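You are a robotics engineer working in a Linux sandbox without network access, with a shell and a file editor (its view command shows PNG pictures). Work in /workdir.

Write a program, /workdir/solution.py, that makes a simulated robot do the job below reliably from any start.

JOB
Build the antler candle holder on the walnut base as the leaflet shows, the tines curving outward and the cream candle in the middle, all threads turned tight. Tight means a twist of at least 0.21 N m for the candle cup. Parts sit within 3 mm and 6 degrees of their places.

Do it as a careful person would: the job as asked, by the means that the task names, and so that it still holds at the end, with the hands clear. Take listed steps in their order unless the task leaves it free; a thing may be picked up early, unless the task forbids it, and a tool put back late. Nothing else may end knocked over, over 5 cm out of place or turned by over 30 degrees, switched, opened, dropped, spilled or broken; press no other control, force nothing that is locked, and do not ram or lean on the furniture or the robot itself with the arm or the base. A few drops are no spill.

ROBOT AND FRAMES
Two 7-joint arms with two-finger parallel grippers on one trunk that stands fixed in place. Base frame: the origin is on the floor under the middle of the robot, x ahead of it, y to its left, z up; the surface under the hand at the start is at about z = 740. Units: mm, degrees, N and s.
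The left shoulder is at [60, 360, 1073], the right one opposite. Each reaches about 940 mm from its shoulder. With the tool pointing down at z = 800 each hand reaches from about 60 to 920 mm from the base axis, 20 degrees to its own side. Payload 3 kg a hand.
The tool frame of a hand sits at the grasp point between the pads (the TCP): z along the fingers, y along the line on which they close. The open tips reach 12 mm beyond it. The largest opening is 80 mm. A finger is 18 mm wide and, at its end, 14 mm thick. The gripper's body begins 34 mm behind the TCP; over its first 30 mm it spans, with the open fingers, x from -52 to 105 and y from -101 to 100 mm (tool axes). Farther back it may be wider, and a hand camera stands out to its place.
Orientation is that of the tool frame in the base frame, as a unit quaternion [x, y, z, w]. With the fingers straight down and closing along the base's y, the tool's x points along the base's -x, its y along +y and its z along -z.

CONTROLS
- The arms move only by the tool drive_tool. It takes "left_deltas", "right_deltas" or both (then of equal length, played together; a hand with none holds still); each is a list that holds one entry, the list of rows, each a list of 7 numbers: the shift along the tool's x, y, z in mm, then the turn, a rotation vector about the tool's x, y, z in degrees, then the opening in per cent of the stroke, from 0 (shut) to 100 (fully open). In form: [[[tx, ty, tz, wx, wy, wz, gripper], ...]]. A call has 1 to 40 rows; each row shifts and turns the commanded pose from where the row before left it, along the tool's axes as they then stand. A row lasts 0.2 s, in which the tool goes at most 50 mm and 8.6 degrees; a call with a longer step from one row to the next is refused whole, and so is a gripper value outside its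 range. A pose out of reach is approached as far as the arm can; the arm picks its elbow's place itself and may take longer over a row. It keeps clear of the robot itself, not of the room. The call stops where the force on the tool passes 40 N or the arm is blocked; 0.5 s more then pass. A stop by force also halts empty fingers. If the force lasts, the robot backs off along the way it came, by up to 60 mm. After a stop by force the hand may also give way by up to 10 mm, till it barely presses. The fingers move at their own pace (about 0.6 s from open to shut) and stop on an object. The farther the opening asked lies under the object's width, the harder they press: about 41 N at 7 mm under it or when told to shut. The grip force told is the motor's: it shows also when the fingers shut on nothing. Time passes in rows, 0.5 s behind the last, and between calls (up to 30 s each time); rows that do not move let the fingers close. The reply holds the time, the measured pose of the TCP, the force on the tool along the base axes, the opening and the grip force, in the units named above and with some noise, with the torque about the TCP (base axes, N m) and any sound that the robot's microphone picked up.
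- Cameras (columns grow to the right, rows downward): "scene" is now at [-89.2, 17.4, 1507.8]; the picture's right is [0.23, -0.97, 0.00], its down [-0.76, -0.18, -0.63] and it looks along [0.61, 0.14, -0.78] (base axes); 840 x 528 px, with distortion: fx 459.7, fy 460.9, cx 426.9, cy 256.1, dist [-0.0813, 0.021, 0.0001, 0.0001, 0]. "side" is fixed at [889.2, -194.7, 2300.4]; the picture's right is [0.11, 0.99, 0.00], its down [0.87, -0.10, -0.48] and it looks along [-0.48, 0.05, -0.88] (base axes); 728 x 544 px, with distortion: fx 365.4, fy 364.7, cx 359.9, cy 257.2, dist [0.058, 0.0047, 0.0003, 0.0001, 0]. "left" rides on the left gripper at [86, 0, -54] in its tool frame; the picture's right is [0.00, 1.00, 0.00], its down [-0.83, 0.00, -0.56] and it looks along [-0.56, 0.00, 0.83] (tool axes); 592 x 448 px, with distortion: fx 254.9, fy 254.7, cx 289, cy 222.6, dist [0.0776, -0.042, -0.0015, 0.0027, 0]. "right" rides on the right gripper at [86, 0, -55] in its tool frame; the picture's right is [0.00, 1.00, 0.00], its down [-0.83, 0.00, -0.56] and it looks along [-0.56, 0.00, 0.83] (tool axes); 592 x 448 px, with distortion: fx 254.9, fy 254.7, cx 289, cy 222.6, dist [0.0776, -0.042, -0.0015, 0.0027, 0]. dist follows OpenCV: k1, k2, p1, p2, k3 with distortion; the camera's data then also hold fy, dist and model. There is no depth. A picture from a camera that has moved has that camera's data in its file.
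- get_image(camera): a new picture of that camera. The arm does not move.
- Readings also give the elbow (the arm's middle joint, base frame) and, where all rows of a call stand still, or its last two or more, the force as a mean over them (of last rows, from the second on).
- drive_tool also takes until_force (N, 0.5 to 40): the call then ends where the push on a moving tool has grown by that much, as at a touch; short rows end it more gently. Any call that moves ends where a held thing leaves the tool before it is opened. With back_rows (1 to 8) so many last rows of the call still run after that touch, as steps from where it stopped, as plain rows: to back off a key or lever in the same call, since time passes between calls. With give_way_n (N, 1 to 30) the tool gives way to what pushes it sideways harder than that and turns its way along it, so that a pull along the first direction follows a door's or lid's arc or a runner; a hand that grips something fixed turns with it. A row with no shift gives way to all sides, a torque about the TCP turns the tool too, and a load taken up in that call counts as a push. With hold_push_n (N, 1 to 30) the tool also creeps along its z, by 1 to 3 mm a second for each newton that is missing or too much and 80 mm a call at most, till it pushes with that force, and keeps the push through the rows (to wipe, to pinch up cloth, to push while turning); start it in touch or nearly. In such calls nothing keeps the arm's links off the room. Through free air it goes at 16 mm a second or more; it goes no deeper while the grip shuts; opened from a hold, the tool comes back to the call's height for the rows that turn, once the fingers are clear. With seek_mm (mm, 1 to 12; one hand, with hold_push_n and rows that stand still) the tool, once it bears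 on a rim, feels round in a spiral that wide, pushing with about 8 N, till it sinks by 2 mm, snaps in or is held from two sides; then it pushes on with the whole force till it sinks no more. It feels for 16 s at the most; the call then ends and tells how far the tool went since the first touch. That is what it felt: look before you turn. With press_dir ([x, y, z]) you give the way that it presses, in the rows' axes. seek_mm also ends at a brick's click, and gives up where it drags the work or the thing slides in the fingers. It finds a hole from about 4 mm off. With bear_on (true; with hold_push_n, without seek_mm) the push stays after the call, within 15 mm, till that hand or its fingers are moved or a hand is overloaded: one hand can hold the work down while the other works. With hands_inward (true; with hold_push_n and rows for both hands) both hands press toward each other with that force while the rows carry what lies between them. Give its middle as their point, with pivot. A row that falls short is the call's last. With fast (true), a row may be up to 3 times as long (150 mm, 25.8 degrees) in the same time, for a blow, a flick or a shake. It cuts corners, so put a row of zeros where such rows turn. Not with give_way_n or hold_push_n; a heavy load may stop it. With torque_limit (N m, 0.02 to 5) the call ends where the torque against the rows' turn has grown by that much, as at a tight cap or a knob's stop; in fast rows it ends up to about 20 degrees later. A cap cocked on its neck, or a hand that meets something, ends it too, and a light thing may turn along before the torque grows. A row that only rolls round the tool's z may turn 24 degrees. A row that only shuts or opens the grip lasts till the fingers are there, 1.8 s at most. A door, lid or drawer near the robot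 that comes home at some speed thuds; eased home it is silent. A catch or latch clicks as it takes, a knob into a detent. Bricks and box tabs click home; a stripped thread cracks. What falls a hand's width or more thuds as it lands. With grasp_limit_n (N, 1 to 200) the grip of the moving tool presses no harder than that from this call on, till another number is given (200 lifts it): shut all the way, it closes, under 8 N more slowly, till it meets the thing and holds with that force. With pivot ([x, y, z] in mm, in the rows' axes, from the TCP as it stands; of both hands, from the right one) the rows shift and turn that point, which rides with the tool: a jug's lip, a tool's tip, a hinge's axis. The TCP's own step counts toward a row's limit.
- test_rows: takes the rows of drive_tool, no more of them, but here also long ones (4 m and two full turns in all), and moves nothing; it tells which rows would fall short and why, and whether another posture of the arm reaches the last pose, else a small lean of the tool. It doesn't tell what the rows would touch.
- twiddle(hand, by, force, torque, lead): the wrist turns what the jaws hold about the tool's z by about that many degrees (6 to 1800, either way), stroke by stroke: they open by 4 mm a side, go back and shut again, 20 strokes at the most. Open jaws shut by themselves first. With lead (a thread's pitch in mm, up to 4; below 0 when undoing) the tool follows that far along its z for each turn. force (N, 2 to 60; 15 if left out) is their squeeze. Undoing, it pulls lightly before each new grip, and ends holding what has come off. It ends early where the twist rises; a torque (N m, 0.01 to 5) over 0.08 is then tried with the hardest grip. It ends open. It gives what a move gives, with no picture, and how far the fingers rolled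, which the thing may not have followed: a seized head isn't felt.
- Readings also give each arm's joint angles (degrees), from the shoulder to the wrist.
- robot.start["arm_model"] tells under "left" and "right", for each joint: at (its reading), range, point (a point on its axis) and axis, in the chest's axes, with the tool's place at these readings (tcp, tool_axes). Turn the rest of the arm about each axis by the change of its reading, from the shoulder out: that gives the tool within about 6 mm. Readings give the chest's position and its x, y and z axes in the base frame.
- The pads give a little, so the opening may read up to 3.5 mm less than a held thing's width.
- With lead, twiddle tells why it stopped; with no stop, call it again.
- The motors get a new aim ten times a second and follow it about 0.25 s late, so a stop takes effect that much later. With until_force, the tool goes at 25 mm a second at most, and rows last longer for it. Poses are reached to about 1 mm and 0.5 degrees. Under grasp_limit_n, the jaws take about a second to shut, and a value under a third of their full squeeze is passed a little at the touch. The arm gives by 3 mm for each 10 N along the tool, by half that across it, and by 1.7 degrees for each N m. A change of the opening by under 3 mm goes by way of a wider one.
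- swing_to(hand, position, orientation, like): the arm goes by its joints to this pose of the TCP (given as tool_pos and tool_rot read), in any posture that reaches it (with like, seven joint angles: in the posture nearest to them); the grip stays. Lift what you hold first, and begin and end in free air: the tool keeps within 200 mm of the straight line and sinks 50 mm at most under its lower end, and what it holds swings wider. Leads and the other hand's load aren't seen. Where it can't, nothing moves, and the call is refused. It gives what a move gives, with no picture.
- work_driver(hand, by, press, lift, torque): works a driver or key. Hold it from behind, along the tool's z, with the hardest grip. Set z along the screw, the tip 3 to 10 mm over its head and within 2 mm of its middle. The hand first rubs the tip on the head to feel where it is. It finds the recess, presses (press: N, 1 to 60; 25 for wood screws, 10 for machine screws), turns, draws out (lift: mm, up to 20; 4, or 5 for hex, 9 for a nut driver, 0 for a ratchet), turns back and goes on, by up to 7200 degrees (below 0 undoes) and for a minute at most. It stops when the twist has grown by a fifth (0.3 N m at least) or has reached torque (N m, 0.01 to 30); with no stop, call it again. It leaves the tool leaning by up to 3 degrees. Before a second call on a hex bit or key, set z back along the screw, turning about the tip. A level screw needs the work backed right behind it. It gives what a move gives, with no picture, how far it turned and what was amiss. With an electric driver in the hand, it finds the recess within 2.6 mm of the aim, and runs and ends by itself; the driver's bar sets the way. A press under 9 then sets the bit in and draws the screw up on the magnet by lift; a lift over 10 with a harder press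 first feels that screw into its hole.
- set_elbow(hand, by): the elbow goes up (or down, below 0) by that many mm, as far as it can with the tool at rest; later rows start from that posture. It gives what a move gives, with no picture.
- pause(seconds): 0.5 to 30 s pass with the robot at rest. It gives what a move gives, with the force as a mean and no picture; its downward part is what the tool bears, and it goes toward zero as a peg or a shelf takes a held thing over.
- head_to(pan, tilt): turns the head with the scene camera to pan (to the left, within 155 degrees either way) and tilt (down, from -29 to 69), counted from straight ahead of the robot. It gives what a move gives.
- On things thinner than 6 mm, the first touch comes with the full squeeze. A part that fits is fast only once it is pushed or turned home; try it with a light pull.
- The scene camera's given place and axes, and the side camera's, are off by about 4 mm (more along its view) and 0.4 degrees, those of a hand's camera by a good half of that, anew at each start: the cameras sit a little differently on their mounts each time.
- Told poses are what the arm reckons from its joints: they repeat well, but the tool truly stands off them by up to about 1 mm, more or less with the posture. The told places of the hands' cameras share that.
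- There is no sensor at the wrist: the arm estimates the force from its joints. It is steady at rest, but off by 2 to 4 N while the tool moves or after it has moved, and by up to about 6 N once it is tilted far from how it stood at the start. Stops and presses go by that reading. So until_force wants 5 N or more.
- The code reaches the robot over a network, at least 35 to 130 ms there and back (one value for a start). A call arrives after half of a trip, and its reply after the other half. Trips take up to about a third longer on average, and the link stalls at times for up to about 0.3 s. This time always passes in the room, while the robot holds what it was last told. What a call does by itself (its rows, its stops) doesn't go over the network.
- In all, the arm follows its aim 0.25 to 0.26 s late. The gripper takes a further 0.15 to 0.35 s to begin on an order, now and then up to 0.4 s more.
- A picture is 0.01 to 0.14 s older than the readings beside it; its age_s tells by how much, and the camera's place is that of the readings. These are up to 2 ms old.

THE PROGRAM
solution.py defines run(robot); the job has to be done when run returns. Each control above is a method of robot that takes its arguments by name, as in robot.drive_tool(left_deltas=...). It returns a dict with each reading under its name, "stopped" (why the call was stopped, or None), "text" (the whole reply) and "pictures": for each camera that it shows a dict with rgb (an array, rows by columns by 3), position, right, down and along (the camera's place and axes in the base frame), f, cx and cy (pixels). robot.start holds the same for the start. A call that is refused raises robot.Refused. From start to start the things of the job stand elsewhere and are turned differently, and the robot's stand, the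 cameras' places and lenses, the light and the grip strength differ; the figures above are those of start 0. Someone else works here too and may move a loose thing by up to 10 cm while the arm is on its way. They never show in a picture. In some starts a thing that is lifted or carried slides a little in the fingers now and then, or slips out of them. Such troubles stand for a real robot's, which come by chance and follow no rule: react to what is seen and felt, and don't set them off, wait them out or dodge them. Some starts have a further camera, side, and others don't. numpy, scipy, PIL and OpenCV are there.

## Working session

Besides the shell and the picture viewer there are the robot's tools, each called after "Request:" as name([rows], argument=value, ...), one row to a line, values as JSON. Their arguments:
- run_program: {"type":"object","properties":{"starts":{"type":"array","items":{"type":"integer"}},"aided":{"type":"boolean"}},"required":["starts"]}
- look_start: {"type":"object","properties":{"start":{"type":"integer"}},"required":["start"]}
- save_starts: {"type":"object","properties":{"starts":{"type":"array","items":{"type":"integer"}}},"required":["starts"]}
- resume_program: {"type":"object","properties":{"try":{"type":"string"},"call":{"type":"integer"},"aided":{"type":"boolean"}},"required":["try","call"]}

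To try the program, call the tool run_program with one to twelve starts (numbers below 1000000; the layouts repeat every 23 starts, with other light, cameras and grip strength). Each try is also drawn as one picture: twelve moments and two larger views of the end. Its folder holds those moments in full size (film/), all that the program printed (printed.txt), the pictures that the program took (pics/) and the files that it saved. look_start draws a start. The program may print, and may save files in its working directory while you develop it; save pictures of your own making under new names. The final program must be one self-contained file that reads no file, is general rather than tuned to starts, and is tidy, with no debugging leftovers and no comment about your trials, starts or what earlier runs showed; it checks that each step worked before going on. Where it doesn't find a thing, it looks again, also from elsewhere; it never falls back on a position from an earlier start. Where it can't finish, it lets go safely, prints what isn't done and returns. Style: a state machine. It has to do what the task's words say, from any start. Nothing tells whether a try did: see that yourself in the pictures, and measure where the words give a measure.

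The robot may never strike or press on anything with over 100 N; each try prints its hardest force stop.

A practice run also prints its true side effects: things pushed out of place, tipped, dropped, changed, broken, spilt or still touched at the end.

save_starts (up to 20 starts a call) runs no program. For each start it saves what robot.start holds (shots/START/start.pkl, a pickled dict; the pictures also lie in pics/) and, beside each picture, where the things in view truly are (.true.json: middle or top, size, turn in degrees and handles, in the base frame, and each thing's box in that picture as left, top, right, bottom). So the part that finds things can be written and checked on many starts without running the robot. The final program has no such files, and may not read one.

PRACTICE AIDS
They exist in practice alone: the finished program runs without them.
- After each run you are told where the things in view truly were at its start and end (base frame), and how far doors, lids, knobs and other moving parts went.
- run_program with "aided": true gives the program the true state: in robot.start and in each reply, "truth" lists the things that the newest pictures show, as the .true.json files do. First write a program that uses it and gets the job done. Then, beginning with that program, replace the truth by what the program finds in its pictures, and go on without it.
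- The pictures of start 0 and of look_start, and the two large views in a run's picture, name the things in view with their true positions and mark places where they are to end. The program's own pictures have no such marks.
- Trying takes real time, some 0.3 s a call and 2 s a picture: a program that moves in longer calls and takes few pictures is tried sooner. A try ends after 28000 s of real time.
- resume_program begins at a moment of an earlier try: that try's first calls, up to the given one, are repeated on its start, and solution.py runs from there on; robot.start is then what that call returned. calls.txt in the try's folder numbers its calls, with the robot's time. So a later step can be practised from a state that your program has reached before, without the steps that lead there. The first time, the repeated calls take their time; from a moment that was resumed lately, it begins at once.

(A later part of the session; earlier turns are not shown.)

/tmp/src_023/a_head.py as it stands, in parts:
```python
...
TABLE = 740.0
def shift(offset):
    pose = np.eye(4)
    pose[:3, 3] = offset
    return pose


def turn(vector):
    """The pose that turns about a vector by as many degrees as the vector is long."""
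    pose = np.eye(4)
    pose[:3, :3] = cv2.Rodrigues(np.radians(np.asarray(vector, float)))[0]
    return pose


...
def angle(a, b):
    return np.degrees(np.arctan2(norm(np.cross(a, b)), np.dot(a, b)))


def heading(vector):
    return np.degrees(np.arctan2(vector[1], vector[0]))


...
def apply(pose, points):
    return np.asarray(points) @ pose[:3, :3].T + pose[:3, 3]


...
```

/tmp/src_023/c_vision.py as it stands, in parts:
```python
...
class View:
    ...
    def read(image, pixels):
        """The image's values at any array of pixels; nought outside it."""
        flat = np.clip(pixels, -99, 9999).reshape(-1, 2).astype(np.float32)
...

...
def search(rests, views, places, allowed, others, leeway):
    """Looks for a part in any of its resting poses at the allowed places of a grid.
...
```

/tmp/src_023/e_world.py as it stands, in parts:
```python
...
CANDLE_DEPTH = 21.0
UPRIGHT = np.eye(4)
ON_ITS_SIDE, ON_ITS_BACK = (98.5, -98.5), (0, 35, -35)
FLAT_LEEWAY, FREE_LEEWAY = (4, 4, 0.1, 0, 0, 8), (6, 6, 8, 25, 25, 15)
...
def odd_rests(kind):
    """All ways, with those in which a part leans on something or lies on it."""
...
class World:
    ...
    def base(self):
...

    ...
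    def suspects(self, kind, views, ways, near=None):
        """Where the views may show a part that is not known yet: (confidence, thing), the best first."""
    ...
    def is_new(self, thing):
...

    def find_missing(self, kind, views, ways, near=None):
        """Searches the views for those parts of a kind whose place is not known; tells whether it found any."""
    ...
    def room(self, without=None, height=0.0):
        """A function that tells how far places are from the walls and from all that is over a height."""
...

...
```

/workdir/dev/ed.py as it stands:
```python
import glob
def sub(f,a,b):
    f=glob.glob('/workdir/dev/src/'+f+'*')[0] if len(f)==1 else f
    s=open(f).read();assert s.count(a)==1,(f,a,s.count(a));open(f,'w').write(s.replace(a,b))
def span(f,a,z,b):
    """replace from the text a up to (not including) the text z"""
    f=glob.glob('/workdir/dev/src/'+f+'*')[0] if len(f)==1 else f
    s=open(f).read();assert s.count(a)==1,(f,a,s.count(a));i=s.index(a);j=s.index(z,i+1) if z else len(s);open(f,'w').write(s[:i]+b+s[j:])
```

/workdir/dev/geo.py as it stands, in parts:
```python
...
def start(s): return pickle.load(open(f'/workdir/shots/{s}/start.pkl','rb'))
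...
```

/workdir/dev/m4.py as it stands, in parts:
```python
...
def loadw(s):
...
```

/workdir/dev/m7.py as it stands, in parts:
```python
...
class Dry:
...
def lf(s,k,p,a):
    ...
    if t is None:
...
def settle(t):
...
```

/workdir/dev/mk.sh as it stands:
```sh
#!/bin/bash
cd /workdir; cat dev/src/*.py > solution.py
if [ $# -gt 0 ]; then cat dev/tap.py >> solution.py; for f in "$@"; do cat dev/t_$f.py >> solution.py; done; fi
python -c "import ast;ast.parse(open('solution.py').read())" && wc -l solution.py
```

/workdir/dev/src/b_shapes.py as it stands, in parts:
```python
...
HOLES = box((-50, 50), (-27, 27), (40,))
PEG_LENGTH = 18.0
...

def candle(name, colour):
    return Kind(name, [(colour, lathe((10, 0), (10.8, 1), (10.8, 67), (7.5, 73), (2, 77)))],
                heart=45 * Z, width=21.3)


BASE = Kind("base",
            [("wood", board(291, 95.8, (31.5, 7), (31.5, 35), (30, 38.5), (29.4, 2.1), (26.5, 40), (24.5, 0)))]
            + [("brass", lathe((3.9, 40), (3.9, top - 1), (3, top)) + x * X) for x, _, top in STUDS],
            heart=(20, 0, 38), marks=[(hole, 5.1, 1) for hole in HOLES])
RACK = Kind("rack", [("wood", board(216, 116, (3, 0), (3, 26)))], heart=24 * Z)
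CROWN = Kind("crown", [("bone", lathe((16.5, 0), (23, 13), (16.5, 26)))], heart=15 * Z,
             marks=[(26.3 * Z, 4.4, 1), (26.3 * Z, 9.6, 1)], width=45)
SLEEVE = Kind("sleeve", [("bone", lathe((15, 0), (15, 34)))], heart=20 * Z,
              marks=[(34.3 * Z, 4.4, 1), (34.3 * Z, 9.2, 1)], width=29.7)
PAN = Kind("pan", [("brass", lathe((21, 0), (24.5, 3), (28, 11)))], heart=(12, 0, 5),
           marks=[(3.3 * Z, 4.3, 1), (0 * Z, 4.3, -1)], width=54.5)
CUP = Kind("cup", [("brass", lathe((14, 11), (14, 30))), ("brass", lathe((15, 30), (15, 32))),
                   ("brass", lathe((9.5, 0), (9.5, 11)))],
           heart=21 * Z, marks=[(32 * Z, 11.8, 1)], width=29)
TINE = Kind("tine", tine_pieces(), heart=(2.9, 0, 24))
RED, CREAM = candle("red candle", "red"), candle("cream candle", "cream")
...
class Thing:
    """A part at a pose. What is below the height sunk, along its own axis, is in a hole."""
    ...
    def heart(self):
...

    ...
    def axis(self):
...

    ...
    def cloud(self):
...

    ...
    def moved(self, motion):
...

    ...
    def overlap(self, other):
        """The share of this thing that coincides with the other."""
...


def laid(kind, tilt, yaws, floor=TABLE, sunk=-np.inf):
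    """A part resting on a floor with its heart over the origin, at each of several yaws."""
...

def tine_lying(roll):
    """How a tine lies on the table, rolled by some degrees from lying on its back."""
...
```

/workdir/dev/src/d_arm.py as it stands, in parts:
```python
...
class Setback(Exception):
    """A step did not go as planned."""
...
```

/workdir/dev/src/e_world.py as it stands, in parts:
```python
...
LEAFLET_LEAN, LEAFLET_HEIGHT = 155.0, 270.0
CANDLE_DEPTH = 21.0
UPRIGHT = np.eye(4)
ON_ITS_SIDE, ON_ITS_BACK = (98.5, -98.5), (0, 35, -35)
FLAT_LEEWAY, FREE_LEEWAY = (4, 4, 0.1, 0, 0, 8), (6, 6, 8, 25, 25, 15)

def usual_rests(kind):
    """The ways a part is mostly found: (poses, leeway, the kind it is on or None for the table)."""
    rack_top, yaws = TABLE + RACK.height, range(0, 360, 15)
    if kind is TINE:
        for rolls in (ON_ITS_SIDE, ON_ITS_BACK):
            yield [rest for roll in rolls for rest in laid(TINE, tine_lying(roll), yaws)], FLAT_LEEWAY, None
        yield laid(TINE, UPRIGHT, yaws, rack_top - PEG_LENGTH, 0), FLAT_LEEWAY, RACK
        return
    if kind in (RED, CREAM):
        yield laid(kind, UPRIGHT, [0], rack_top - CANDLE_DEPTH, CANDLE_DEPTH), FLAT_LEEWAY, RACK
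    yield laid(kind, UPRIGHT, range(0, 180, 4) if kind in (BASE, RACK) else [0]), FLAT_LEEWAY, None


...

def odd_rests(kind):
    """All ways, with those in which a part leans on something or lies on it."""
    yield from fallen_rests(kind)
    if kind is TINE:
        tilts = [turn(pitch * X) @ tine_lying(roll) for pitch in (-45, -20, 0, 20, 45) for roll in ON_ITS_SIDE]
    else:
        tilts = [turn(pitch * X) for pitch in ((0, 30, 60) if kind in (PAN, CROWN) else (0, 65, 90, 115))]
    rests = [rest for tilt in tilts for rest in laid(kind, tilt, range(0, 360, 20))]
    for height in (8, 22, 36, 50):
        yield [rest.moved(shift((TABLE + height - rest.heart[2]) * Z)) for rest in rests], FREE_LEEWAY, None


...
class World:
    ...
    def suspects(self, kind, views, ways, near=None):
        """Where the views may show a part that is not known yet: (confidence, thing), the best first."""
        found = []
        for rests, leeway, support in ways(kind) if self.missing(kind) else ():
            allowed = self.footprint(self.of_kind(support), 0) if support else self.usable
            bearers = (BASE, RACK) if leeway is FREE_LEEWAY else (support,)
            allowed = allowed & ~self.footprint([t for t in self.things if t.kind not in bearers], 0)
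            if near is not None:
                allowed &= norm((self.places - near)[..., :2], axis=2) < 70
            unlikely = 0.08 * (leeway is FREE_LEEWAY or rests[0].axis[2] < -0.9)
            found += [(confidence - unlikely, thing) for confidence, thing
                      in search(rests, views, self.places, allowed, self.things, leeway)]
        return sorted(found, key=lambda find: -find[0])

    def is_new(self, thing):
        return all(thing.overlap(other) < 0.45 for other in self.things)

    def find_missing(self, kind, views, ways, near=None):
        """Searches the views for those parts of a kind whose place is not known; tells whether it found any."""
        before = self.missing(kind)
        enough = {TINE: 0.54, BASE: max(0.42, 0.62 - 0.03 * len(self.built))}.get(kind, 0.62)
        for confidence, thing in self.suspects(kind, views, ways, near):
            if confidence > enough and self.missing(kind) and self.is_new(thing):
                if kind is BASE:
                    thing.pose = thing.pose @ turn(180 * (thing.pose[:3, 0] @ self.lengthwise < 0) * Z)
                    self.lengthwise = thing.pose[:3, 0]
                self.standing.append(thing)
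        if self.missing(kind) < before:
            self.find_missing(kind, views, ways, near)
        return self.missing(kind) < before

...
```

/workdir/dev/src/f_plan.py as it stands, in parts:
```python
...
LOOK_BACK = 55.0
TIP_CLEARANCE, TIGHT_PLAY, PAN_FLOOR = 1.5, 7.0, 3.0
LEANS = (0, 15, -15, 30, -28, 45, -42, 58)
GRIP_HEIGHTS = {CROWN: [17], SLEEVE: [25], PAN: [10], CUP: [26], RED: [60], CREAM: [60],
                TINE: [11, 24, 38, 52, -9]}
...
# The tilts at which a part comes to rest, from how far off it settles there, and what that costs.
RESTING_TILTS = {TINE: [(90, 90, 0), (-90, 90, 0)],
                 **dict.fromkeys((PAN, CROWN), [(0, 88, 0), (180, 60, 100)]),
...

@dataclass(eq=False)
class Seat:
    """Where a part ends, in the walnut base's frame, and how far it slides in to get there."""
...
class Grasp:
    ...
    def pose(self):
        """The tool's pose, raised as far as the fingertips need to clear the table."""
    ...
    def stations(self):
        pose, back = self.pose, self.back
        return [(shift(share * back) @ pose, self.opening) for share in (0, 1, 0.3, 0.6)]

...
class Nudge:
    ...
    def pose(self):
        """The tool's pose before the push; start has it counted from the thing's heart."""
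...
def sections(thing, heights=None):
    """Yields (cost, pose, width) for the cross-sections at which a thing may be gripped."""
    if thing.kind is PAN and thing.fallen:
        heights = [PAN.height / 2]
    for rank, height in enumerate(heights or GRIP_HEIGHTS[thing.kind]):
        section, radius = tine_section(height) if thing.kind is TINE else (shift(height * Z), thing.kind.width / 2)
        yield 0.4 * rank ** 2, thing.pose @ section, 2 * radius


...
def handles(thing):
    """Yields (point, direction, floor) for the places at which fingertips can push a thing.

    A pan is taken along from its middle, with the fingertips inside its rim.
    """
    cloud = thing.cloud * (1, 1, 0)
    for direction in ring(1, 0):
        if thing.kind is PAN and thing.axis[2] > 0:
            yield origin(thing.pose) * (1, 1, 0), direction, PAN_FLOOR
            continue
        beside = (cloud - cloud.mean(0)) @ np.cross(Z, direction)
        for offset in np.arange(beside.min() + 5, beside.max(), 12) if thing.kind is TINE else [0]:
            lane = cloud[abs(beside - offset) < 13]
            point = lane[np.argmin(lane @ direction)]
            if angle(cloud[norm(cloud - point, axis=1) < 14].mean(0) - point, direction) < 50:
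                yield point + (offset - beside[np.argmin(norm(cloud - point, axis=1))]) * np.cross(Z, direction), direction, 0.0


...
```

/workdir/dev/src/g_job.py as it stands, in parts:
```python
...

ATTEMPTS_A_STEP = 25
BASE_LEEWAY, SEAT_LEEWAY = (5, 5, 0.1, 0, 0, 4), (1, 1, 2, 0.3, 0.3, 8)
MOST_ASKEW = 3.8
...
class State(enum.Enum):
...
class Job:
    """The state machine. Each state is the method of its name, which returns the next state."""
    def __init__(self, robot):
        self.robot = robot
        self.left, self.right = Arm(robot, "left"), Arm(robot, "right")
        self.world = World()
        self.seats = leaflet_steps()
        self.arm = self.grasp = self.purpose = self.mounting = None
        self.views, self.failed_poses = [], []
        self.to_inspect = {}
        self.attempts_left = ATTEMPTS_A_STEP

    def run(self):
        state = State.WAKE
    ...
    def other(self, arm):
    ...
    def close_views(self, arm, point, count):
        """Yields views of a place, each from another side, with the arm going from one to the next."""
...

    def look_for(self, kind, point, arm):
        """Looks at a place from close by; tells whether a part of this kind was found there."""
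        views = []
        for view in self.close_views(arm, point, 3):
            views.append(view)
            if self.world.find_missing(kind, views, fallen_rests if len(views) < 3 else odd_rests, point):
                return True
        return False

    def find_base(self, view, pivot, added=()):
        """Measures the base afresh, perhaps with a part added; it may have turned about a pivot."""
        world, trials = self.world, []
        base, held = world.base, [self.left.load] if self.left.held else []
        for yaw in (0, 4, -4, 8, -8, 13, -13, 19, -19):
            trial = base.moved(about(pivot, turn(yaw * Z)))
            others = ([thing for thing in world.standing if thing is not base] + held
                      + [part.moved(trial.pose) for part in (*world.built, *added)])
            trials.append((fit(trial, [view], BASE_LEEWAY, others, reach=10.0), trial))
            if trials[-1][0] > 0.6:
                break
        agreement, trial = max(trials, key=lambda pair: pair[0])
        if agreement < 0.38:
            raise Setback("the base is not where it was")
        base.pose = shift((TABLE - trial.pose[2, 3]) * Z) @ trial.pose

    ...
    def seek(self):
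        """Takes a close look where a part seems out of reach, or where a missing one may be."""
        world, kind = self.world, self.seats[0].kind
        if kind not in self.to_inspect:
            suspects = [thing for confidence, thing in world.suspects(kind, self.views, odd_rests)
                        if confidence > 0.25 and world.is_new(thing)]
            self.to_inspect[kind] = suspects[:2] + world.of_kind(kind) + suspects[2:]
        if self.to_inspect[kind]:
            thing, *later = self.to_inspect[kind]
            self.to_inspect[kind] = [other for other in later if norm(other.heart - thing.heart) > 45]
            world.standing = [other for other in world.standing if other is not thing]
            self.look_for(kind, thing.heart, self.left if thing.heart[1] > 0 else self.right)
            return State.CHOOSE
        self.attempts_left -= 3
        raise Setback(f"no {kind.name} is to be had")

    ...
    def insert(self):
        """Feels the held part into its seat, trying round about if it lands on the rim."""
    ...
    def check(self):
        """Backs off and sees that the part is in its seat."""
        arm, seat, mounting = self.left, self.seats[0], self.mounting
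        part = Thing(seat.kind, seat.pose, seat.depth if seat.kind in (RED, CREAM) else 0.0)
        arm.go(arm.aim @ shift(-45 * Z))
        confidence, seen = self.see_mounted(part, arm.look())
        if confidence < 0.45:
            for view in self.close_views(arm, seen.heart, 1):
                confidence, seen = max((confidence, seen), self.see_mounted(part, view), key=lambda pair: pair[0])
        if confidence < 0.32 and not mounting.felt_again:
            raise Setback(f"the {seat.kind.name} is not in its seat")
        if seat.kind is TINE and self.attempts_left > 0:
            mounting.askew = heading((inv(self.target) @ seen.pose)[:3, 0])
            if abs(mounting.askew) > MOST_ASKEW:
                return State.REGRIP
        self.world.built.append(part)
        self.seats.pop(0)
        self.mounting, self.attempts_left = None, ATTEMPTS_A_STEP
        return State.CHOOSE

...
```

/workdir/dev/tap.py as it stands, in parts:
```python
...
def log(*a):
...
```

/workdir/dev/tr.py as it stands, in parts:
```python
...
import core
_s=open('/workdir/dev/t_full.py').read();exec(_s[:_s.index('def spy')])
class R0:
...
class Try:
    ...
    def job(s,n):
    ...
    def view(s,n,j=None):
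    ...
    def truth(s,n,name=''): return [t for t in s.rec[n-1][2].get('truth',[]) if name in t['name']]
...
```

```bash
cd /workdir/dev; cp -r src /tmp/src_025; cat > /tmp/e.py <<'E'
import sys;sys.path.insert(0,'/workdir/dev')
from ed import *
span('e','def usual_rests(kind):','def odd_rests(kind):','''def flat_rests(kind, support):
    """The ways a part lies on a level thing, or on the table if that is None: (poses, leeway, support)."""
    floor, yaws = TABLE + FLOORS[support], range(0, 360, 15)
    if kind is TINE:
        ways = [[rest for roll in rolls for rest in laid(TINE, tine_lying(roll), yaws, floor)]
                for rolls in (ON_ITS_SIDE, ON_ITS_BACK)]
    elif kind in (BASE, RACK):
        ways = [] if support else [laid(kind, UPRIGHT, range(0, 180, 4))]
    else:
        tilts = {PAN: (0, 180), CUP: (0, 90, 180)}.get(kind, (0, 90))
        ways = [laid(kind, turn(tilt * X), yaws if tilt == 90 else [0], floor) for tilt in tilts]
    return [(poses, FLAT_LEEWAY, support) for poses in ways]


def racked_rests(kind):
    """The way a part stands in a hole of the rack, if it can."""
    rack_top = TABLE + RACK.height
    if kind is TINE:
        yield laid(TINE, UPRIGHT, range(0, 360, 15), rack_top - PEG_LENGTH, 0), FLAT_LEEWAY, RACK
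    if kind in (RED, CREAM):
        yield laid(kind, UPRIGHT, [0], rack_top - CANDLE_DEPTH, CANDLE_DEPTH), FLAT_LEEWAY, RACK


def usual_rests(kind):
    """The ways a part is mostly found."""
    yield from flat_rests(kind, None)[:2 if kind is TINE else 1]
    yield from racked_rests(kind)


def fallen_rests(kind):
    """The usual ways, and those in which a part comes to lie flat after a fall."""
    for support in FLOORS:
        yield from flat_rests(kind, support)
    yield from racked_rests(kind)


''')
sub('e','CANDLE_DEPTH = 21.0\n','CANDLE_DEPTH = 21.0\nFLOORS = {None: 0.0, BASE: HOLES[0, 2], RACK: RACK.height, PAN: 3.0}\n')
sub('f','TIP_CLEARANCE, TIGHT_PLAY, PAN_FLOOR = 1.5, 7.0, 3.0','TIP_CLEARANCE, TIGHT_PLAY = 1.5, 7.0')
sub('f','direction, PAN_FLOOR','direction, FLOORS[PAN]')
sub('b','marks=[(26.3 * Z, 4.4, 1), (26.3 * Z, 9.6, 1)], width=45)','marks=bores(26, 4.4, 9.6), width=45)')
sub('b','marks=[(34.3 * Z, 4.4, 1), (34.3 * Z, 9.2, 1)], width=29.7)','marks=bores(34, 4.4, 9.2), width=29.7)')
sub('b','def candle(name, colour):','''def bores(height, *radii):
    """The marks of a hole and the pith round it, at both ends of a piece of antler."""
    return [(z * Z, radius, side) for z, side in ((height + 0.3, 1), (-0.3, -1)) for radius in radii]


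def candle(name, colour):''')
sub('e','''            unlikely = 0.08 * (leeway is FREE_LEEWAY or rests[0].axis[2] < -0.9)
            found += [(confidence - unlikely, thing) for confidence, thing
                      in search(rests, views, self.places, allowed, self.things, leeway)]
''','''            if allowed.any():
                unlikely = 0.08 * (leeway is FREE_LEEWAY or rests[0].axis[2] < -0.9)
                found += [(confidence - unlikely, thing) for confidence, thing
                          in search(rests, views, self.places, allowed, self.things, leeway)]
''')
E
python /tmp/e.py; cat > u3.py <<'E'
from tr import *
import sys
def show(w,kind,V,ways,c,near=None):
    t0=time.time();S=[(a,t) for a,t in w.suspects(kind,V,ways,near)]
    return ' '.join('%.2f/d%.0f/t%.0f%s'%(a,norm(apply(t.pose,kind.height/2*Z)-c),angle(t.axis,Z),'' if w.is_new(t) else '!old') for a,t in S[:4])+' (%.0fs)'%(time.time()-t0)
for s,name,kind in [(24,'crown',CROWN),(27,'crown',CROWN),(40,'crown',CROWN),(32,'crown',CROWN),(43,'crown',CROWN),(29,'cup',CUP)]:
    T=Try('025_start%d'%s);L=open(T.f+'/log.txt').read().split('\n')
    i=[k for k,l in enumerate(L) if 'DROP '+name in l][0]
    st=[(l.split()[1],int(l.split('call ')[1].split()[0])) for l in L[i:] if l.startswith('== ')]
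    a=[n for k,n in st if k=='survey'][0];b=min(n for k,n in st if n>a)
    j=T.job(b);w=j.world;c=np.array([t for n in T.pics if a<n<=b for t in T.truth(n,name)][-1]['centre'])
    w.standing=[t for t in w.standing if not(t.kind is kind and norm(t.heart-c)<60)]
    V=[T.view(n,j) for n in sorted(T.pics) if a<n<=b]
    print(s,'survey fallen',show(w,kind,V,fallen_rests,c));print('   odd',show(w,kind,V,odd_rests,c))
    for (k,n),(k2,n2) in list(zip(st,st[1:]))[:22]:
        P=[p for p in sorted(T.pics) if n<p<=n2]
        if k=='seek' and P:
            V=[T.view(p,j) for p in P];p=apply(V[0].pose,210*Z)
            if p[2]>790:p=apply(V[0].pose,270*Z)
            print('   close',n,len(V),'off %.0f'%norm((p-c)[:2]),'|1:',show(w,kind,V[:1],fallen_rests,c,p)[:30],'|3:',show(w,kind,V,odd_rests,c,p)[:45])
E
timeout 570 python u3.py 2>&1 | cut -c1-150
```

```text
24 survey fallen 0.94/d1/t90 0.94/d1/t90 0.40/d260/t90 0.33/d259/t90 (4s)
   odd 0.94/d1/t90 0.94/d1/t90 0.69/d2/t76 0.47/d2/t59 (16s)
   close 45 3 off 4 |1: 0.95/d1/t90 0.95/d1/t90 0.21/d |3: 0.91/d1/t90 0.91/d1/t90 0.54/d2/t67 0.50/d2/t
   close 54 3 off 585 |1:  (0s) |3: 0.38/d565/t58 0.35/d568/t57 0.29/d560/t32 0.2
   close 64 3 off 506 |1:  (0s) |3:  (1s)
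   close 70 3 off 154 |1:  (0s) |3: 0.33/d153/t0 0.23/d150/t55 0.21/d151/t63 0.19
   close 80 3 off 450 |1:  (0s) |3:  (0s)
   close 91 3 off 267 |1: 0.37/d263/t90 0.36/d264/t90 (0 |3:  (1s)
27 survey fallen 0.45/d8/t0 0.41/d7/t90 0.41/d7/t90 0.40/d383/t90 (3s)
   odd 0.57/d1/t30 0.57/d1/t31 0.45/d8/t0 0.43/d587/t37 (15s)
   close 44 3 off 4 |1: 0.45/d8/t0 0.45/d10/t90 0.44/d |3: 0.55/d4/t29 0.48/d8/t0 0.44/d5/t35 0.41/d10/t
   close 51 3 off 590 |1:  (0s) |3:  (0s)
   close 57 3 off 349 |1: 0.27/d355/t90 0.27/d348/t90 0. |3: 0.28/d348/t22 0.27/d351/t0 0.24/d348/t61 0.21
   close 66 3 off 380 |1: 0.28/d389/t90 (0s) |3: 0.42/d389/t90 0.34/d388/t90 0.31/d388/t40 0.3
   close 78 3 off 588 |1:  (0s) |3:  (1s)
   close 84 3 off 558 |1:  (0s) |3:  (0s)
40 survey fallen 0.88/d0/t90 0.88/d0/t90 0.42/d453/t90 0.39/d452/t90 (3s)
   odd 0.88/d0/t90 0.88/d0/t90 0.73/d2/t83 0.51/d3/t65 (14s)
   close 69 3 off 4 |1: 0.91/d1/t90 0.91/d1/t90 0.29/d |3: 0.79/d1/t90 0.79/d1/t90 0.55/d2/t71 0.45/d2/t
   close 76 3 off 226 |1: 0.30/d215/t90 0.23/d213/t90 0. |3: 0.27/d197/t30 0.26/d196/t29 0.21/d221/t56 0.2
   close 82 3 off 412 |1:  (0s) |3:  (0s)
   close 88 3 off 346 |1:  (0s) |3: 0.26/d349/t0 0.23/d347/t52 0.21/d347/t59 0.19
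   close 97 3 off 457 |1: 0.33/d458/t90 (0s) |3: 0.35/d455/t90 0.33/d454/t90 (1s)
   close 106 3 off 228 |1:  (0s) |3: 0.20/d215/t54 0.19/d216/t62 0.12/d209/t58 0.1
32 survey fallen 0.72/d2/t0 0.49/d12/t90 0.46/d11/t90 0.32/d350/t0 (3s)
   odd 0.72/d2/t0 0.49/d12/t90 0.46/d11/t90 0.43/d7/t45 (11s)
   close 44 3 off 26 |1: 0.60/d1/t0 0.50/d10/t90 0.49/d |3: 0.62/d1/t0 0.42/d4/t19 0.40/d4/t21 0.39/d11/t
   close 51 3 off 417 |1:  (0s) |3:  (0s)
   close 62 3 off 313 |1:  (0s) |3:  (1s)
   close 68 3 off 444 |1: 0.24/d466/t90 0.21/d465/t90 (0 |3: 0.28/d460/t29 0.26/d460/t32 0.25/d434/t26 0.2
   close 77 3 off 347 |1:  (0s) |3: 0.29/d345/t0 0.22/d343/t52 0.21/d343/t25 0.18
43 survey fallen 0.65/d1/t0!old 0.33/d363/t90 0.32/d363/t90 0.31/d251/t0 (3s)
   odd 0.65/d1/t0!old 0.43/d382/t50 0.42/d382/t54 0.37/d401/t63 (13s)
   close 43 3 off 381 |1:  (0s) |3:  (0s)
   close 51 3 off 404 |1:  (0s) |3:  (1s)
   close 58 3 off 392 |1:  (0s) |3:  (0s)
   close 67 3 off 428 |1:  (0s) |3:  (0s)
   close 77 3 off 249 |1:  (0s) |3: 0.24/d252/t0 0.21/d250/t58 0.20/d249/t24 0.12
   close 86 3 off 369 |1: 0.38/d369/t90 0.37/d370/t90 (0 |3:  (1s)
29 survey fallen 0.86/d2/t0 0.41/d3/t90 0.41/d2/t90 0.39/d399/t90 (3s)
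   odd 0.86/d2/t0 0.77/d3/t3 0.77/d3/t3 0.68/d49/t9 (7s)
   close 241 1 off 21 |1: 0.80/d44/t0 0.75/d47/t180 0.74 |3: 0.84/d6/t10 0.84/d6/t10 0.80/d44/t0 0.75/d47/
```

```bash
cd /workdir/dev; cat > /tmp/e.py <<'E'
import sys;sys.path.insert(0,'/workdir/dev')
from ed import *
span('f','RESTING_TILTS = {','@dataclass(eq=False)\nclass Seat','''ON_A_FLANK = [(90, 30, 14), (-90, 30, 14)]
RESTING_TILTS = {TINE: [(90, 90, 0), (-90, 90, 0)], PAN: [(0, 88, 0), (180, 60, 100)],
                 CROWN: [(0, 45, 0), (180, 45, 0)], SLEEVE: [(0, 10, 0), (180, 10, 0), *ON_A_FLANK],
                 **dict.fromkeys((CUP, RED, CREAM), [(0, 10, 0), (180, 20, 40), *ON_A_FLANK])}


''')
sub('f','GRIP_HEIGHTS = {CROWN: [17],','GRIP_HEIGHTS = {CROWN: [17, 23],')
sub('f','''    if thing.kind is PAN and thing.fallen:
        heights = [PAN.height / 2]''','''    if thing.kind in (PAN, CROWN) and thing.fallen:
        heights = [thing.kind.height / 2]''')
sub('f','''        return [(shift(share * back) @ pose, self.opening) for share in (0, 1, 0.3, 0.6)]''',
'''        return [(shift(share * back) @ pose, self.opening) for share in (0, 1, 0.3, 0.6)] + [(pose, self.width)]''')
sub('f','''                yield point + (offset - beside[np.argmin(norm(cloud - point, axis=1))]) * np.cross(Z, direction), direction, 0.0
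''','''                yield point + (offset - (point - cloud.mean(0)) @ sideways) * sideways, direction, 0.0
''')
sub('f','''        beside = (cloud - cloud.mean(0)) @ np.cross(Z, direction)
''','''        sideways = np.cross(Z, direction)
        beside = (cloud - cloud.mean(0)) @ sideways
''')
sub('e','''        return all(thing.overlap(other) < 0.45 for other in self.things)
''','''        """Whether a thing is none of those that are known. A pan may have a part of another colour in it."""
        return all(thing.overlap(other) < 0.45 for other in self.things
                   if other.kind is not PAN or thing.kind.colour == PAN.colour)
''')
sub('e','def find_missing(self, kind, views, ways, near=None):','def find_missing(self, kind, views, ways, near=None, lenience=0.0):')
sub('e','if confidence > enough and','if confidence > enough - lenience and')
span('g','    def look_for(self, kind, point, arm):','    def find_base','''    def look_for(self, kind, point, arm, least_views=1):
        """Looks at a place from close by; tells whether a part of this kind was found there."""
        views = []
        for view in self.close_views(arm, point, 3):
            views.append(view)
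            if least_views <= len(views) < 3 and self.world.find_missing(kind, views, fallen_rests, point):
                return True
        return bool(views) and self.world.find_missing(kind, views, odd_rests, point, self.lenience)

''')
sub('g','self.left if thing.heart[1] > 0 else self.right)','self.left if thing.heart[1] > 0 else self.right, least_views=2)')
sub('g','''        self.attempts_left -= 3
        raise Setback(f"no {kind.name} is to be had")''','''        self.attempts_left, self.lenience = self.attempts_left - 3, LAST_LENIENCE
        raise Setback(f"no {kind.name} is to be had")''')
sub('g','''        self.attempts_left = ATTEMPTS_A_STEP

''','''        self.attempts_left, self.lenience = ATTEMPTS_A_STEP, 0.0

''')
sub('g','self.mounting, self.attempts_left = None, ATTEMPTS_A_STEP','self.mounting, self.attempts_left, self.lenience = None, ATTEMPTS_A_STEP, 0.0')
sub('g','ATTEMPTS_A_STEP = 25\n','ATTEMPTS_A_STEP = 28\n# How much less sure a find may be once the whole table has been searched in vain.\nLAST_LENIENCE = 0.12\n')
E
python /tmp/e.py; cat m7.py; cat m6.py | head -40
```

```text
# dry planning of a whole job on the saved worlds, with a robot that only keeps its poses
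from m4 import *
import core
class Dry:
    class Refused(Exception):pass
    def __init__(s,st): s.start=st;s.r=dict(st,stopped=None);s.t=0
    def drive_tool(s,**k):
        s.r=dict(s.r);n=0
        for h in('left','right'):
            if h+'_deltas' in k:
                P=shift(s.r[h+'_tool_pos']);P[:3,:3]=Rotation.from_quat(s.r[h+'_tool_rot']).as_matrix();n=len(k[h+'_deltas'][0])
                for r in k[h+'_deltas'][0]:
                    assert norm(r[:3])<=50 and (norm(r[3:6])<=8.6 or norm(r[3:5])<1e-6),r
                    P=P@shift(r[:3])@turn(r[3:6])
                s.r[h+'_tool_pos']=origin(P);s.r[h+'_tool_rot']=Rotation.from_matrix(P[:3,:3]).as_quat();s.r[h+'_gripper_width']=r[6]*.8 or s.w[h]
        for h in('left','right'):
            if h+'_deltas' in k and n>1:
                a=getattr(j,h);a.reading=s.r;q=a.joints_for(a.pose,0,True);s.r[h+'_joint angles']=q
                if h=='left':s.ey=max(getattr(s,'ey',0),a.forward(q)[1][1]-j.world.edge+546)
        if k.get('until_force')==18: s.r['left_tool_pos']=s.r['left_tool_pos']+8*Z;s.t+=1;return dict(s.r,stopped='x')
        s.t+=n*.2+.6;return s.r
    def swing_to(s,hand,position,orientation,like):
        s.t+=.7+abs(np.subtract(like,s.r[hand+'_joint angles'])).max()/40
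        s.r=dict(s.r,**{hand+'_tool_pos':position,hand+'_tool_rot':orientation,hand+'_joint angles':like});return s.r
class FakeView:
    open=None;pose=np.eye(4)
    def open_past(s,p):pass
core.locate=lambda *a,**k:1;core.fit=lambda *a,**k:1
Arm.look=lambda s:FakeView();Job.gauge=Job.find_base=lambda *a:1
def scr(s): s.left.let_go(40);return State.CHECK
Job.screw=scr
_bp=Job.best_place
def bp(s,a): g=_bp(s,a);s.lastp=g and g.thing;return g
Job.best_place=bp
def lf(s,k,p,a):
    t=s.lastp if s.purpose is not State.NUDGE else None
    if t is None:
        g=s.grasp;t=g.thing;d=unit(g.way);P=apply(g.pose,hand_corners(g.opening)[:48]);toe=P[P[:,2]<P[:,2].min()+5.5].mean(0);h=min((h for h in handles(t) if h[1]@d>.999),key=lambda h:norm((h[0]-toe)[:2]))
        t=list(pushed(t,h[0],d,s.world.room(t)))[:int(norm(g.way)/10)][-1][1]
    s.world.standing.append(t);return True
Job.see_mounted=lambda s,p,v:(1,p.moved(s.world.base.pose))
Job.look_for=lf

def settle(t):
    tilt=angle(t.axis,Z);k=t.kind;p=shift(t.heart*(1,1,0));yaw=heading(t.axis)+90
    if k is TINE:return t
    if tilt<{PAN:95,CROWN:90}.get(k,14): return laid(k,UPRIGHT,[0])[0].moved(p)
    if k is PAN or tilt>150: return laid(k,turn(180*X),[0])[0].moved(p)
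    return laid(k,turn(90*X),[yaw])[0].moved(p)
def lf2(s,k,p,a):
    lf(s,k,p,a);s.world.standing[-1]=settle(s.world.standing[-1]);return True
Job.look_for=lf2
rng=np.random.default_rng(int(sys.argv[1]))
for it in range(int(sys.argv[2])):
    s=int(rng.integers(0,21));R=Dry(start(s));j=Job(R);j.world=w=loadw(s);R.w={};j.views=[1];o=[];t0=time.time();st=State.CHOOSE
    kind,tilt,i=[(SLEEVE,90,1),(CUP,90,7),(RED,90,14),(CUP,180,7),(PAN,180,4)][it%5]
    w.standing=[t for t in w.standing if t.kind not in[q.kind for q in j.seats[:i+1]]];w.built=[Thing(q.kind,q.pose,0) for q in j.seats[:i]];j.seats=j.seats[i:i+1]
    S=[p for p,r in w.free_spots(30) if 380<p[0]<820 and p[1]>-200];p=S[rng.integers(len(S))]
    w.standing.append(laid(kind,turn(tilt*X),[rng.uniform(0,360)])[0].moved(shift(p*(1,1,0))))
    while st is not State.END:
        try:
            nx=getattr(j,st.name.lower())()
            if st is State.SET_DOWN:o.append('>tilt%.0f,up%.0f'%(angle(j.lastp.axis,Z),j.lastp.cloud[:,2].min()-740))
            if nx in(State.PICK,State.NUDGE):
                g=j.grasp;R.w={'left':12,j.arm.name:getattr(g,'width',0)};lean=angle(g.pose[:3,2],-Z)*np.sign(g.pose[2,0])
                if j.purpose is State.MOUNT:o.append('OK');break
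                o.append('%s%s%.0f%s'%('NUDGE'*(nx is State.NUDGE)+'CLEAR'*(g.thing.kind is not kind),j.arm.name[0],lean,'c'*(getattr(g,'play',0)==7)))
                if len(o)>12: break
            if nx is State.SEEK: o.append('NO');break
            st=nx;j.views=[1]
        except Setback as e: o.append('FAIL %s %s'%(st.name,e));break
    print(s,kind.name,tilt,p[:2],'cpu %.0f'%(time.time()-t0),*o,flush=True)
# dry planning of a whole job on the saved worlds, with a robot that only keeps its poses
from m4 import *
import core
class Dry:
    class Refused(Exception):pass
    def __init__(s,st): s.start=st;s.r=dict(st,stopped=None);s.t=0
    def drive_tool(s,**k):
        s.r=dict(s.r);n=0
        for h in('left','right'):
            if h+'_deltas' in k:
                P=shift(s.r[h+'_tool_pos']);P[:3,:3]=Rotation.from_quat(s.r[h+'_tool_rot']).as_matrix();n=len(k[h+'_deltas'][0])
                for r in k[h+'_deltas'][0]:
                    assert norm(r[:3])<=50 and (norm(r[3:6])<=8.6 or norm(r[3:5])<1e-6),r
                    P=P@shift(r[:3])@turn(r[3:6])
                s.r[h+'_tool_pos']=origin(P);s.r[h+'_tool_rot']=Rotation.from_matrix(P[:3,:3]).as_quat();s.r[h+'_gripper_width']=r[6]*.8 or s.w[h]
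        for h in('left','right'):
            if h+'_deltas' in k and n>1:
                a=getattr(j,h);a.reading=s.r;q=a.joints_for(a.pose,0,True);s.r[h+'_joint angles']=q
                if h=='left':s.ey=max(getattr(s,'ey',0),a.forward(q)[1][1]-j.world.edge+546)
        if k.get('until_force')==18: s.r['left_tool_pos']=s.r['left_tool_pos']+8*Z;s.t+=1;return dict(s.r,stopped='x')
        s.t+=n*.2+.6;return s.r
    def swing_to(s,hand,position,orientation,like):
        s.t+=.7+abs(np.subtract(like,s.r[hand+'_joint angles'])).max()/40
        s.r=dict(s.r,**{hand+'_tool_pos':position,hand+'_tool_rot':orientation,hand+'_joint angles':like});return s.r
class FakeView:
    open=None;pose=np.eye(4)
    def open_past(s,p):pass
core.locate=lambda *a,**k:1;core.fit=lambda *a,**k:1
Arm.look=lambda s:FakeView();Job.gauge=Job.find_base=lambda *a:1
def scr(s): s.left.let_go(40);return State.CHECK
Job.screw=scr
_bp=Job.best_place
def bp(s,a): g=_bp(s,a);s.lastp=g and g.thing;return g
Job.best_place=bp
def lf(s,k,p,a):
    t=s.lastp if s.purpose is not State.NUDGE else None
    if t is None:
        g=s.grasp;t=g.thing;d=unit(g.way);P=apply(g.pose,hand_corners(g.opening)[:48]);toe=P[P[:,2]<P[:,2].min()+5.5].mean(0);h=min((h for h in handles(t) if h[1]@d>.999),key=lambda h:norm((h[0]-toe)[:2]))
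        t=list(pushed(t,h[0],d,s.world.room(t)))[:int(norm(g.way)/10)][-1][1]
    s.world.standing.append(t);return True
```

```bash
cd /workdir/dev; python - <<'E'
s=open('m7.py').read()
s=s[:s.index('def settle(t):')]+'''def settle(t):
    tilt=angle(t.axis,Z);k=t.kind;p=shift(t.heart*(1,1,0));yaw=heading(t.axis)+90
    if k is TINE:return t
    if k in(CROWN,SLEEVE): tilt=min(tilt,180-tilt)
    if tilt<{PAN:95,CROWN:55}.get(k,14): return laid(k,UPRIGHT,[0])[0].moved(p)
    if k is PAN or tilt>150: return laid(k,turn(180*X),[0])[0].moved(p)
    return laid(k,turn(90*X),[yaw])[0].moved(p)
def lf2(s,k,p,a):
    lf(s,k,p,a);s.world.standing[-1]=settle(s.world.standing[-1]);return True
Job.look_for=lf2
rng=np.random.default_rng(int(sys.argv[1]));where=sys.argv[3]
C=[(CROWN,90,0),(CROWN,0,0),(SLEEVE,90,2),(SLEEVE,0,2),(CUP,90,8),(CUP,0,8),(PAN,0,5),(TINE,0,11),(RED,90,15)]
if len(sys.argv)>4: C=[C[int(i)] for i in sys.argv[4]]
for it in range(int(sys.argv[2])):
    s=int(rng.integers(0,21));R=Dry(start(s));j=Job(R);j.world=w=loadw(s);R.w={};j.views=[1];o=[];t0=time.time();st=State.CHOOSE
    kind,tilt,i=C[it%len(C)]
    w.standing=[t for t in w.standing if t.kind not in[q.kind for q in j.seats[:i+1]]];w.built=[Thing(q.kind,q.pose,0) for q in j.seats[:i]];j.seats=j.seats[i:i+1]
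    tree=cKDTree(w.cloud()[w.cloud()[:,2]>(782 if where=='on' else 0)]);room=w.room()
    for k in range(3000):
        floor=780 if where=='on' else 740
        p=apply(w.base.pose,rng.uniform(-1,1,3)*((140,42,0) if where=='on' else(200,110,0)))
        t=laid(kind,tine_lying(rng.choice(ON_ITS_SIDE)) if kind is TINE else turn(tilt*X),[rng.uniform(0,360)],floor)[0].moved(shift(p*(1,1,0)))
        if tree.query(t.cloud)[0].min()>3 and (where=='on' or room(t.heart)>0):break
    else: print(kind.name,'no room');continue
    w.standing.append(t);q=inv(w.base.pose)@t.pose;gap=tree.query(t.cloud)[0].min()
    while st is not State.END:
        try:
            nx=getattr(j,st.name.lower())()
            if st is State.SET_DOWN:o.append('>t%.0f'%(angle(j.lastp.axis,Z)))
            if nx in(State.PICK,State.NUDGE):
                g=j.grasp;R.w={'left':12,j.arm.name:getattr(g,'width',0)};lean=angle(g.pose[:3,2],-Z)*np.sign(g.pose[2,0])
                if j.purpose in(State.MOUNT,State.HAND_OVER):o.append('OK');break
                o.append('%s%s%.0f%s'%('NUDGE'*(nx is State.NUDGE)+'CLEAR'*(g.thing.kind is not kind),j.arm.name[0],lean,'c'*(getattr(g,'play',0)==7)))
                if len(o)>10: break
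            if nx is State.SEEK: o.append('NO');break
            st=nx;j.views=[1]
        except Setback as e: o.append('FAIL %s %s'%(st.name,e));break
    print(s,kind.name,tilt,apply(q,kind.heart)[:2].round().astype(int),'h%.0f'%heading(q[:3,2]),'gap%.0f'%gap,'%.0fs'%(time.time()-t0),*o,flush=True)
'''
open('u4.py','w').write(s)
E
(timeout 560 python u4.py 1 27 on > /tmp/on.txt 2>&1 &  timeout 560 python u4.py 2 27 by > /tmp/by.txt 2>&1; wait); cut -c1-110 /tmp/on.txt; echo; cut -c1-110 /tmp/by.txt
```

```text
9 crown 90 [126 -30] h-69 gap18 1s l-28 >t17 OK
10 crown 0 [-21  28] h-44 gap9 0s OK
1 sleeve 90 [71  3] h104 gap9 12s l-12c >t90 l-28 >t90 l-28 >t90 l-28 >t90 l-28 >t90 r-28
0 sleeve 0 [-55  -4] h-161 gap16 0s OK
18 cup 90 [-67  21] h82 gap7 4s l53c >t0 OK
4 cup 0 [135  39] h-157 gap14 0s OK
19 pan 0 [-95  39] h176 gap7 18s r16c >t0 OK
5 tine 0 [51 24] h-110 gap21 9s r-23c >t90 OK
16 red candle 90 [-81  28] h118 gap5 4s l60c >t0 OK
9 crown 90 [-35 -15] h-117 gap13 4s l-20c >t26 OK
3 crown 0 [-29 -42] h-180 gap25 0s OK
12 sleeve 90 [74 17] h-49 gap12 8s r3c >t90 l-28 >t2 OK
2 sleeve 0 [-37 -33] h106 gap13 0s OK
3 cup 90 [-52   6] h99 gap15 36s CLEARl15 >t90 CLEARr-0 >t90 CLEARr-0 >t90 CLEARr-0 >t90 CLEARr-0 >t90 CLEARr-
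6 cup 0 [53  0] h151 gap9 2s l-15 >t0 OK
11 pan 0 [ 65 -26] h-138 gap9 15s l-4c >t0 OK
4 tine 0 [-2 40] h-21 gap9 22s r-36c >t90 OK
15 red candle 90 [140 -20] h127 gap3 6s NO
4 crown 90 [ 36 -12] h-171 gap19 2s l-28 >t163 OK
16 crown 0 [29 30] h12 gap16 0s OK
5 sleeve 90 [ 79 -21] h167 gap8 8s l6c >t90 r-28 >t2 OK
6 sleeve 0 [-131  -26] h151 gap11 0s OK
12 cup 90 [127 -29] h-133 gap10 48s CLEARl-0 >t0 CLEARl-0 >t90 CLEARl-0 >t0 CLEARl-0 >t0 CLEARl-9c >t90 CLEARl
3 cup 0 [ 61 -19] h-180 gap7 2s l-15 >t0 OK
9 pan 0 [127  25] h98 gap7 6s l6c >t0 OK
3 tine 0 [123 -40] h-146 gap21 8s l-27c >t90 OK
7 red candle 90 [-134   27] h-147 gap16 4s r-41c >t0 OK

17 crown 90 [ 4 86] h18 gap16 5s l29c >t142 OK
5 crown 0 [-158  -66] h-150 gap12 0s OK
10 sleeve 90 [-46 104] h96 gap9 15s l-18c >t90 l-28 >t90 l-28 >t90 r-28 >t90 l-28 >t90 l-28
17 sleeve 0 [-37 -67] h177 gap4 0s OK
16 cup 90 [-155 -106] h-143 gap44 2s r-28 >t2 OK
12 cup 0 [175  55] h157 gap26 0s OK
4 pan 0 [-183  -45] h-157 gap4 0s OK
10 tine 0 [-195  -45] h-140 gap17 1s r-0 >t90 OK
17 red candle 90 [-177  106] h19 gap64 4s l-25c >t7 OK
5 crown 90 [-176  -64] h98 gap28 6s l-30c >t20 OK
1 crown 0 [-174  -69] h-152 gap4 0s OK
20 sleeve 90 [147  65] h85 gap3 2s l45 >t9 OK
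18 sleeve 0 [ 46 -91] h-177 gap28 0s OK
0 cup 90 [-21  67] h17 gap4 35s NUDGEr-33 NUDGEr-41 r45c >t10 OK
8 cup 0 [ 187 -100] h-11 gap65 0s OK
2 pan 0 [-199   90] h106 gap65 0s OK
14 tine 0 [178 -56] h-51 gap6 2s l-0 >t90 OK
8 red candle 90 [77 86] h151 gap8 25s NUDGEl56 r-0 >t90 l-28 >t2 OK
14 crown 90 [ 95 104] h-87 gap15 17s NUDGEl-35 l-24c >t147 OK
12 crown 0 [95 84] h157 gap13 0s OK
8 sleeve 90 [-174   72] h101 gap26 10s l-21c >t90 l-28 >t90 l-28 >t90 l-28 >t90 l-28 >t90 r-28
14 sleeve 0 [91 90] h16 gap27 0s OK
16 cup 90 [-105  -93] h-164 gap30 2s r45 >t9 OK
15 cup 0 [-127   66] h-18 gap5 6s r31c >t0 OK
14 pan 0 [189 -34] h16 gap9 5s l12c >t0 OK
17 tine 0 [-195   86] h-35 gap28 0s OK
5 red candle 90 [-107  -96] h-50 gap10 4s l23c >t90 l-28 >t2 OK
```

```bash
cd /workdir/dev; cat > /tmp/e.py <<'E'
import sys;sys.path.insert(0,'/workdir/dev')
from ed import *
span('f','ON_A_FLANK = [','@dataclass(eq=False)\nclass Seat','''RESTING_TILTS = {TINE: [(90, 90, 0), (-90, 90, 0)],
                 PAN: [(0, 88, 0), (180, 60, 100)],
                 CROWN: [(0, 45, 0), (180, 45, 0)],
                 **dict.fromkeys((SLEEVE, CUP, RED, CREAM), [(0, 10, 0), (90, 30, 14), (-90, 30, 14), (180, 20, 40)])}


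''')
E
python /tmp/e.py; (timeout 560 python u4.py 3 24 by 0248 > /tmp/on.txt 2>&1 &  timeout 560 python m6.py 0 1 2 3 4 5 6 7 8 9 10 > /tmp/by.txt 2>&1; wait); cut -d' ' -f2- /tmp/on.txt | sed 's/\[.*\] h[-0-9]* //' | cut -c1-90; echo; cut -c1-160 /tmp/by.txt
```

```text
crown 90 gap30 7s l-32c >t16 OK
sleeve 90 gap20 6s l-33c >t1 OK
cup 90 gap10 8s l-15c >t90 l-28 >t2 OK
red candle 90 gap15 30s NUDGEl46 NUDGEl57 r-0 >t90 l-28 >t2 OK
crown 90 gap11 8s l-32c >t157 OK
sleeve 90 gap5 23s NUDGEl-19 l18c >t90 l45 >t9 OK
cup 90 gap8 9s r-20c >t90 l-28 >t2 OK
red candle 90 gap31 16s NUDGEr-18 r-0 >t10 OK
crown 90 gap11 7s l-19c >t152 OK
sleeve 90 gap6 5s l-34c >t0 OK
cup 90 gap19 9s r25c >t90 r-28 >t2 OK
red candle 90 gap4 31s NUDGEl56 r-11c >t90 l-28 >t2 OK
crown 90 gap7 15s NUDGEl-35 l-27c >t156 OK
sleeve 90 gap15 11s r16c >t90 l-28 >t2 OK
cup 90 gap10 7s l24c >t90 l-28 >t2 OK
red candle 90 gap32 4s l-15 >t5 OK
crown 90 gap20 6s l-23c >t37 OK
sleeve 90 gap47 3s r-35c >t0 OK
cup 90 gap5 13s r-22c >t90 l45 >t9 OK
(most recent call last):
 File "/workdir/dev/u4.py", line 71, in <module>
   nx=getattr(j,st.name.lower())()
 File "/workdir/dev/src/g_job.py", line 407, in pick
   self.reach_for(grasp, confidence=0.45)
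   ~~~~~~~~~~~~~~^^^^^^^^^^^^^^^^^^^^^^^^
 File "/workdir/dev/src/g_job.py", line 382, in reach_for
   self.park(self.other(arm))
   ~~~~~~~~~^^^^^^^^^^^^^^^^^
 File "/workdir/dev/src/g_job.py", line 121, in park
   self.travel(arm, self.parking(arm))
   ~~~~~~~~~~~^^^^^^^^^^^^^^^^^^^^^^^^
 File "/workdir/dev/src/g_job.py", line 107, in travel
   arm.go(*out[1:])
   ~~~~~~^^^^^^^^^^
 File "/workdir/dev/src/d_arm.py", line 262, in go
   go_together({self: path})
   ~~~~~~~~~~~^^^^^^^^^^^^^^
 File "/workdir/dev/src/d_arm.py", line 103, in go_together
   stopped = drive({arm: arm.rows_through(path) for arm, path in paths.items()})
 File "/workdir/dev/src/d_arm.py", line 93, in drive
   reading = next(iter(rows)).robot.drive_tool(**deltas, **options)
 File "/workdir/dev/u4.py", line 15, in drive_tool
   s.r[h+'_tool_pos']=origin(P);s.r[h+'_tool_rot']=Rotation.from_matrix(P[:3,:3]).as_quat(
                                                                                          
'right'

All done.
0 ey 394 sim 720 cpu 40 {'CHOO': 13, 'SET_': 8} cro:r sle:r11o9 tin:l tin:l26o22 tin:l10o8 red:l39o8
All done.
1 ey 408 sim 690 cpu 53 {'CHOO': 18, 'PICK': 8, 'SET_': 8, 'MOUN': 13} cro:r NUDGEpan:r30 pan:r15 tin:r15 tin:lo56 tin:l4o40
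All done.
2 ey 454 sim 701 cpu 33 {'PICK': 9} pan:r cup:r tin:l tin:l15 tin:l15 tin:l5o39
All done.
3 ey 383 sim 722 cpu 48 {'CHOO': 13, 'PICK': 10, 'MOUN': 8, 'SET_': 10} sle:r15 pan:r15 tin:l tin:l15 tin:l32o19 tin:l3o15
All done.
4 ey 400 sim 726 cpu 66 {'CHOO': 39, 'PICK': 8} cro:r15 sle:r37o9 cup:r15 tin:l29o39 NUDGEtin:l14 tin:lg3
All done.
5 ey 405 sim 714 cpu 91 {'CHOO': 63} sle:r cup:r15 tin:l25o23 tin:l7o19 NUDGEtin:l22g6 NUDGEtin:l27 tin:l24o25 tin:l15o21
All done.
6 ey 373 sim 745 cpu 94 {'CHOO': 22, 'PICK': 8, 'SET_': 51} cro:r sle:r NUDGEpan:r19 pan:r15 tin:l tin:l7o30 NUDGEtin:r50g3 tin:r15
All done.
7 ey 406 sim 650 cpu 53 {'CHOO': 28, 'PICK': 8} tin:rg4 tin:l8o10 tin:l8o10 NUDGEtin:l14g4 tin:l5o10g5
All done.
8 ey 398 sim 732 cpu 51 {'CHOO': 11, 'PICK': 8, 'SET_': 18} sle:r15 pan:r pan:r15 tin:r tin:l tin:l16o31 NUDGEtin:l33g2 tin:l4o26
```

```bash
cd /workdir; dev/mk.sh; awk 'length>120{print FILENAME": "FNR": "length}' dev/src/*.py; python -m pyflakes solution.py 2>&1 | head; python - <<'E'
import ast,re
s=open('/workdir/solution.py').read();t=ast.parse(s);names=set()
for n in ast.walk(t):
    if isinstance(n,(ast.FunctionDef,ast.ClassDef)):names.add(n.name)
    if isinstance(n,ast.Name) and isinstance(n.ctx,ast.Store):names.add(n.id)
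    if isinstance(n,ast.Attribute) and isinstance(n.ctx,ast.Store):names.add(n.attr)
    if isinstance(n,ast.arg):names.add(n.arg)
    if isinstance(n,ast.alias):names.add(n.asname or n.name)
print('once:',[n for n in names if len(re.findall(r'\b%s\b'%re.escape(n),s))==1])
for f in ast.walk(t):
    if isinstance(f,ast.FunctionDef):
        L={n.id for n in ast.walk(f) if isinstance(n,ast.Name) and isinstance(n.ctx,ast.Load)}
        U=[n.id for n in ast.walk(f) if isinstance(n,ast.Name) and isinstance(n.ctx,ast.Store) and n.id not in L and n.id!='_']+[a.arg for a in f.args.args if a.arg not in L and a.arg!='self']
        if U:print(f.name,U)
print('no doc, long:',[(f.name,f.end_lineno-f.lineno) for f in ast.walk(t) if isinstance(f,(ast.FunctionDef,ast.ClassDef)) and not ast.get_docstring(f) and f.end_lineno-f.lineno>3])
print(re.findall(r'.*(?:trial|start \d|earlier|debug|truth|TODO).*',s))
E
```

```text
2265 solution.py
python3.13: No module named pyflakes
once: ['regrip', 'wake', 'screw', 'recover', 'check', 'choose', 'hand_over', 'seek', 'set_down', 'finish', 'pick']
no doc, long: [('State', 17), ('__init__', 8), ('__init__', 13), ('__init__', 13), ('rows_through', 4), ('__init__', 7), ('opening', 5), ('__init__', 8), ('run', 8), ('misses', 5), ('clear', 8), ('cost', 10), ('cost', 6), ('cost', 6)]
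['        world, trials = self.world, []', '            trial = base.moved(about(pivot, turn(yaw * Z)))', '                      + [part.moved(trial.pose) for part in (*world.built, *added)])', '            trials.append((fit(trial, [view], BASE_LEEWAY, others, reach=10.0), trial))', '            if trials[-1][0] > 0.6:', '        agreement, trial = max(trials, key=lambda pair: pair[0])', '        base.pose = shift((TABLE - trial.pose[2, 3]) * Z) @ trial.pose']
```

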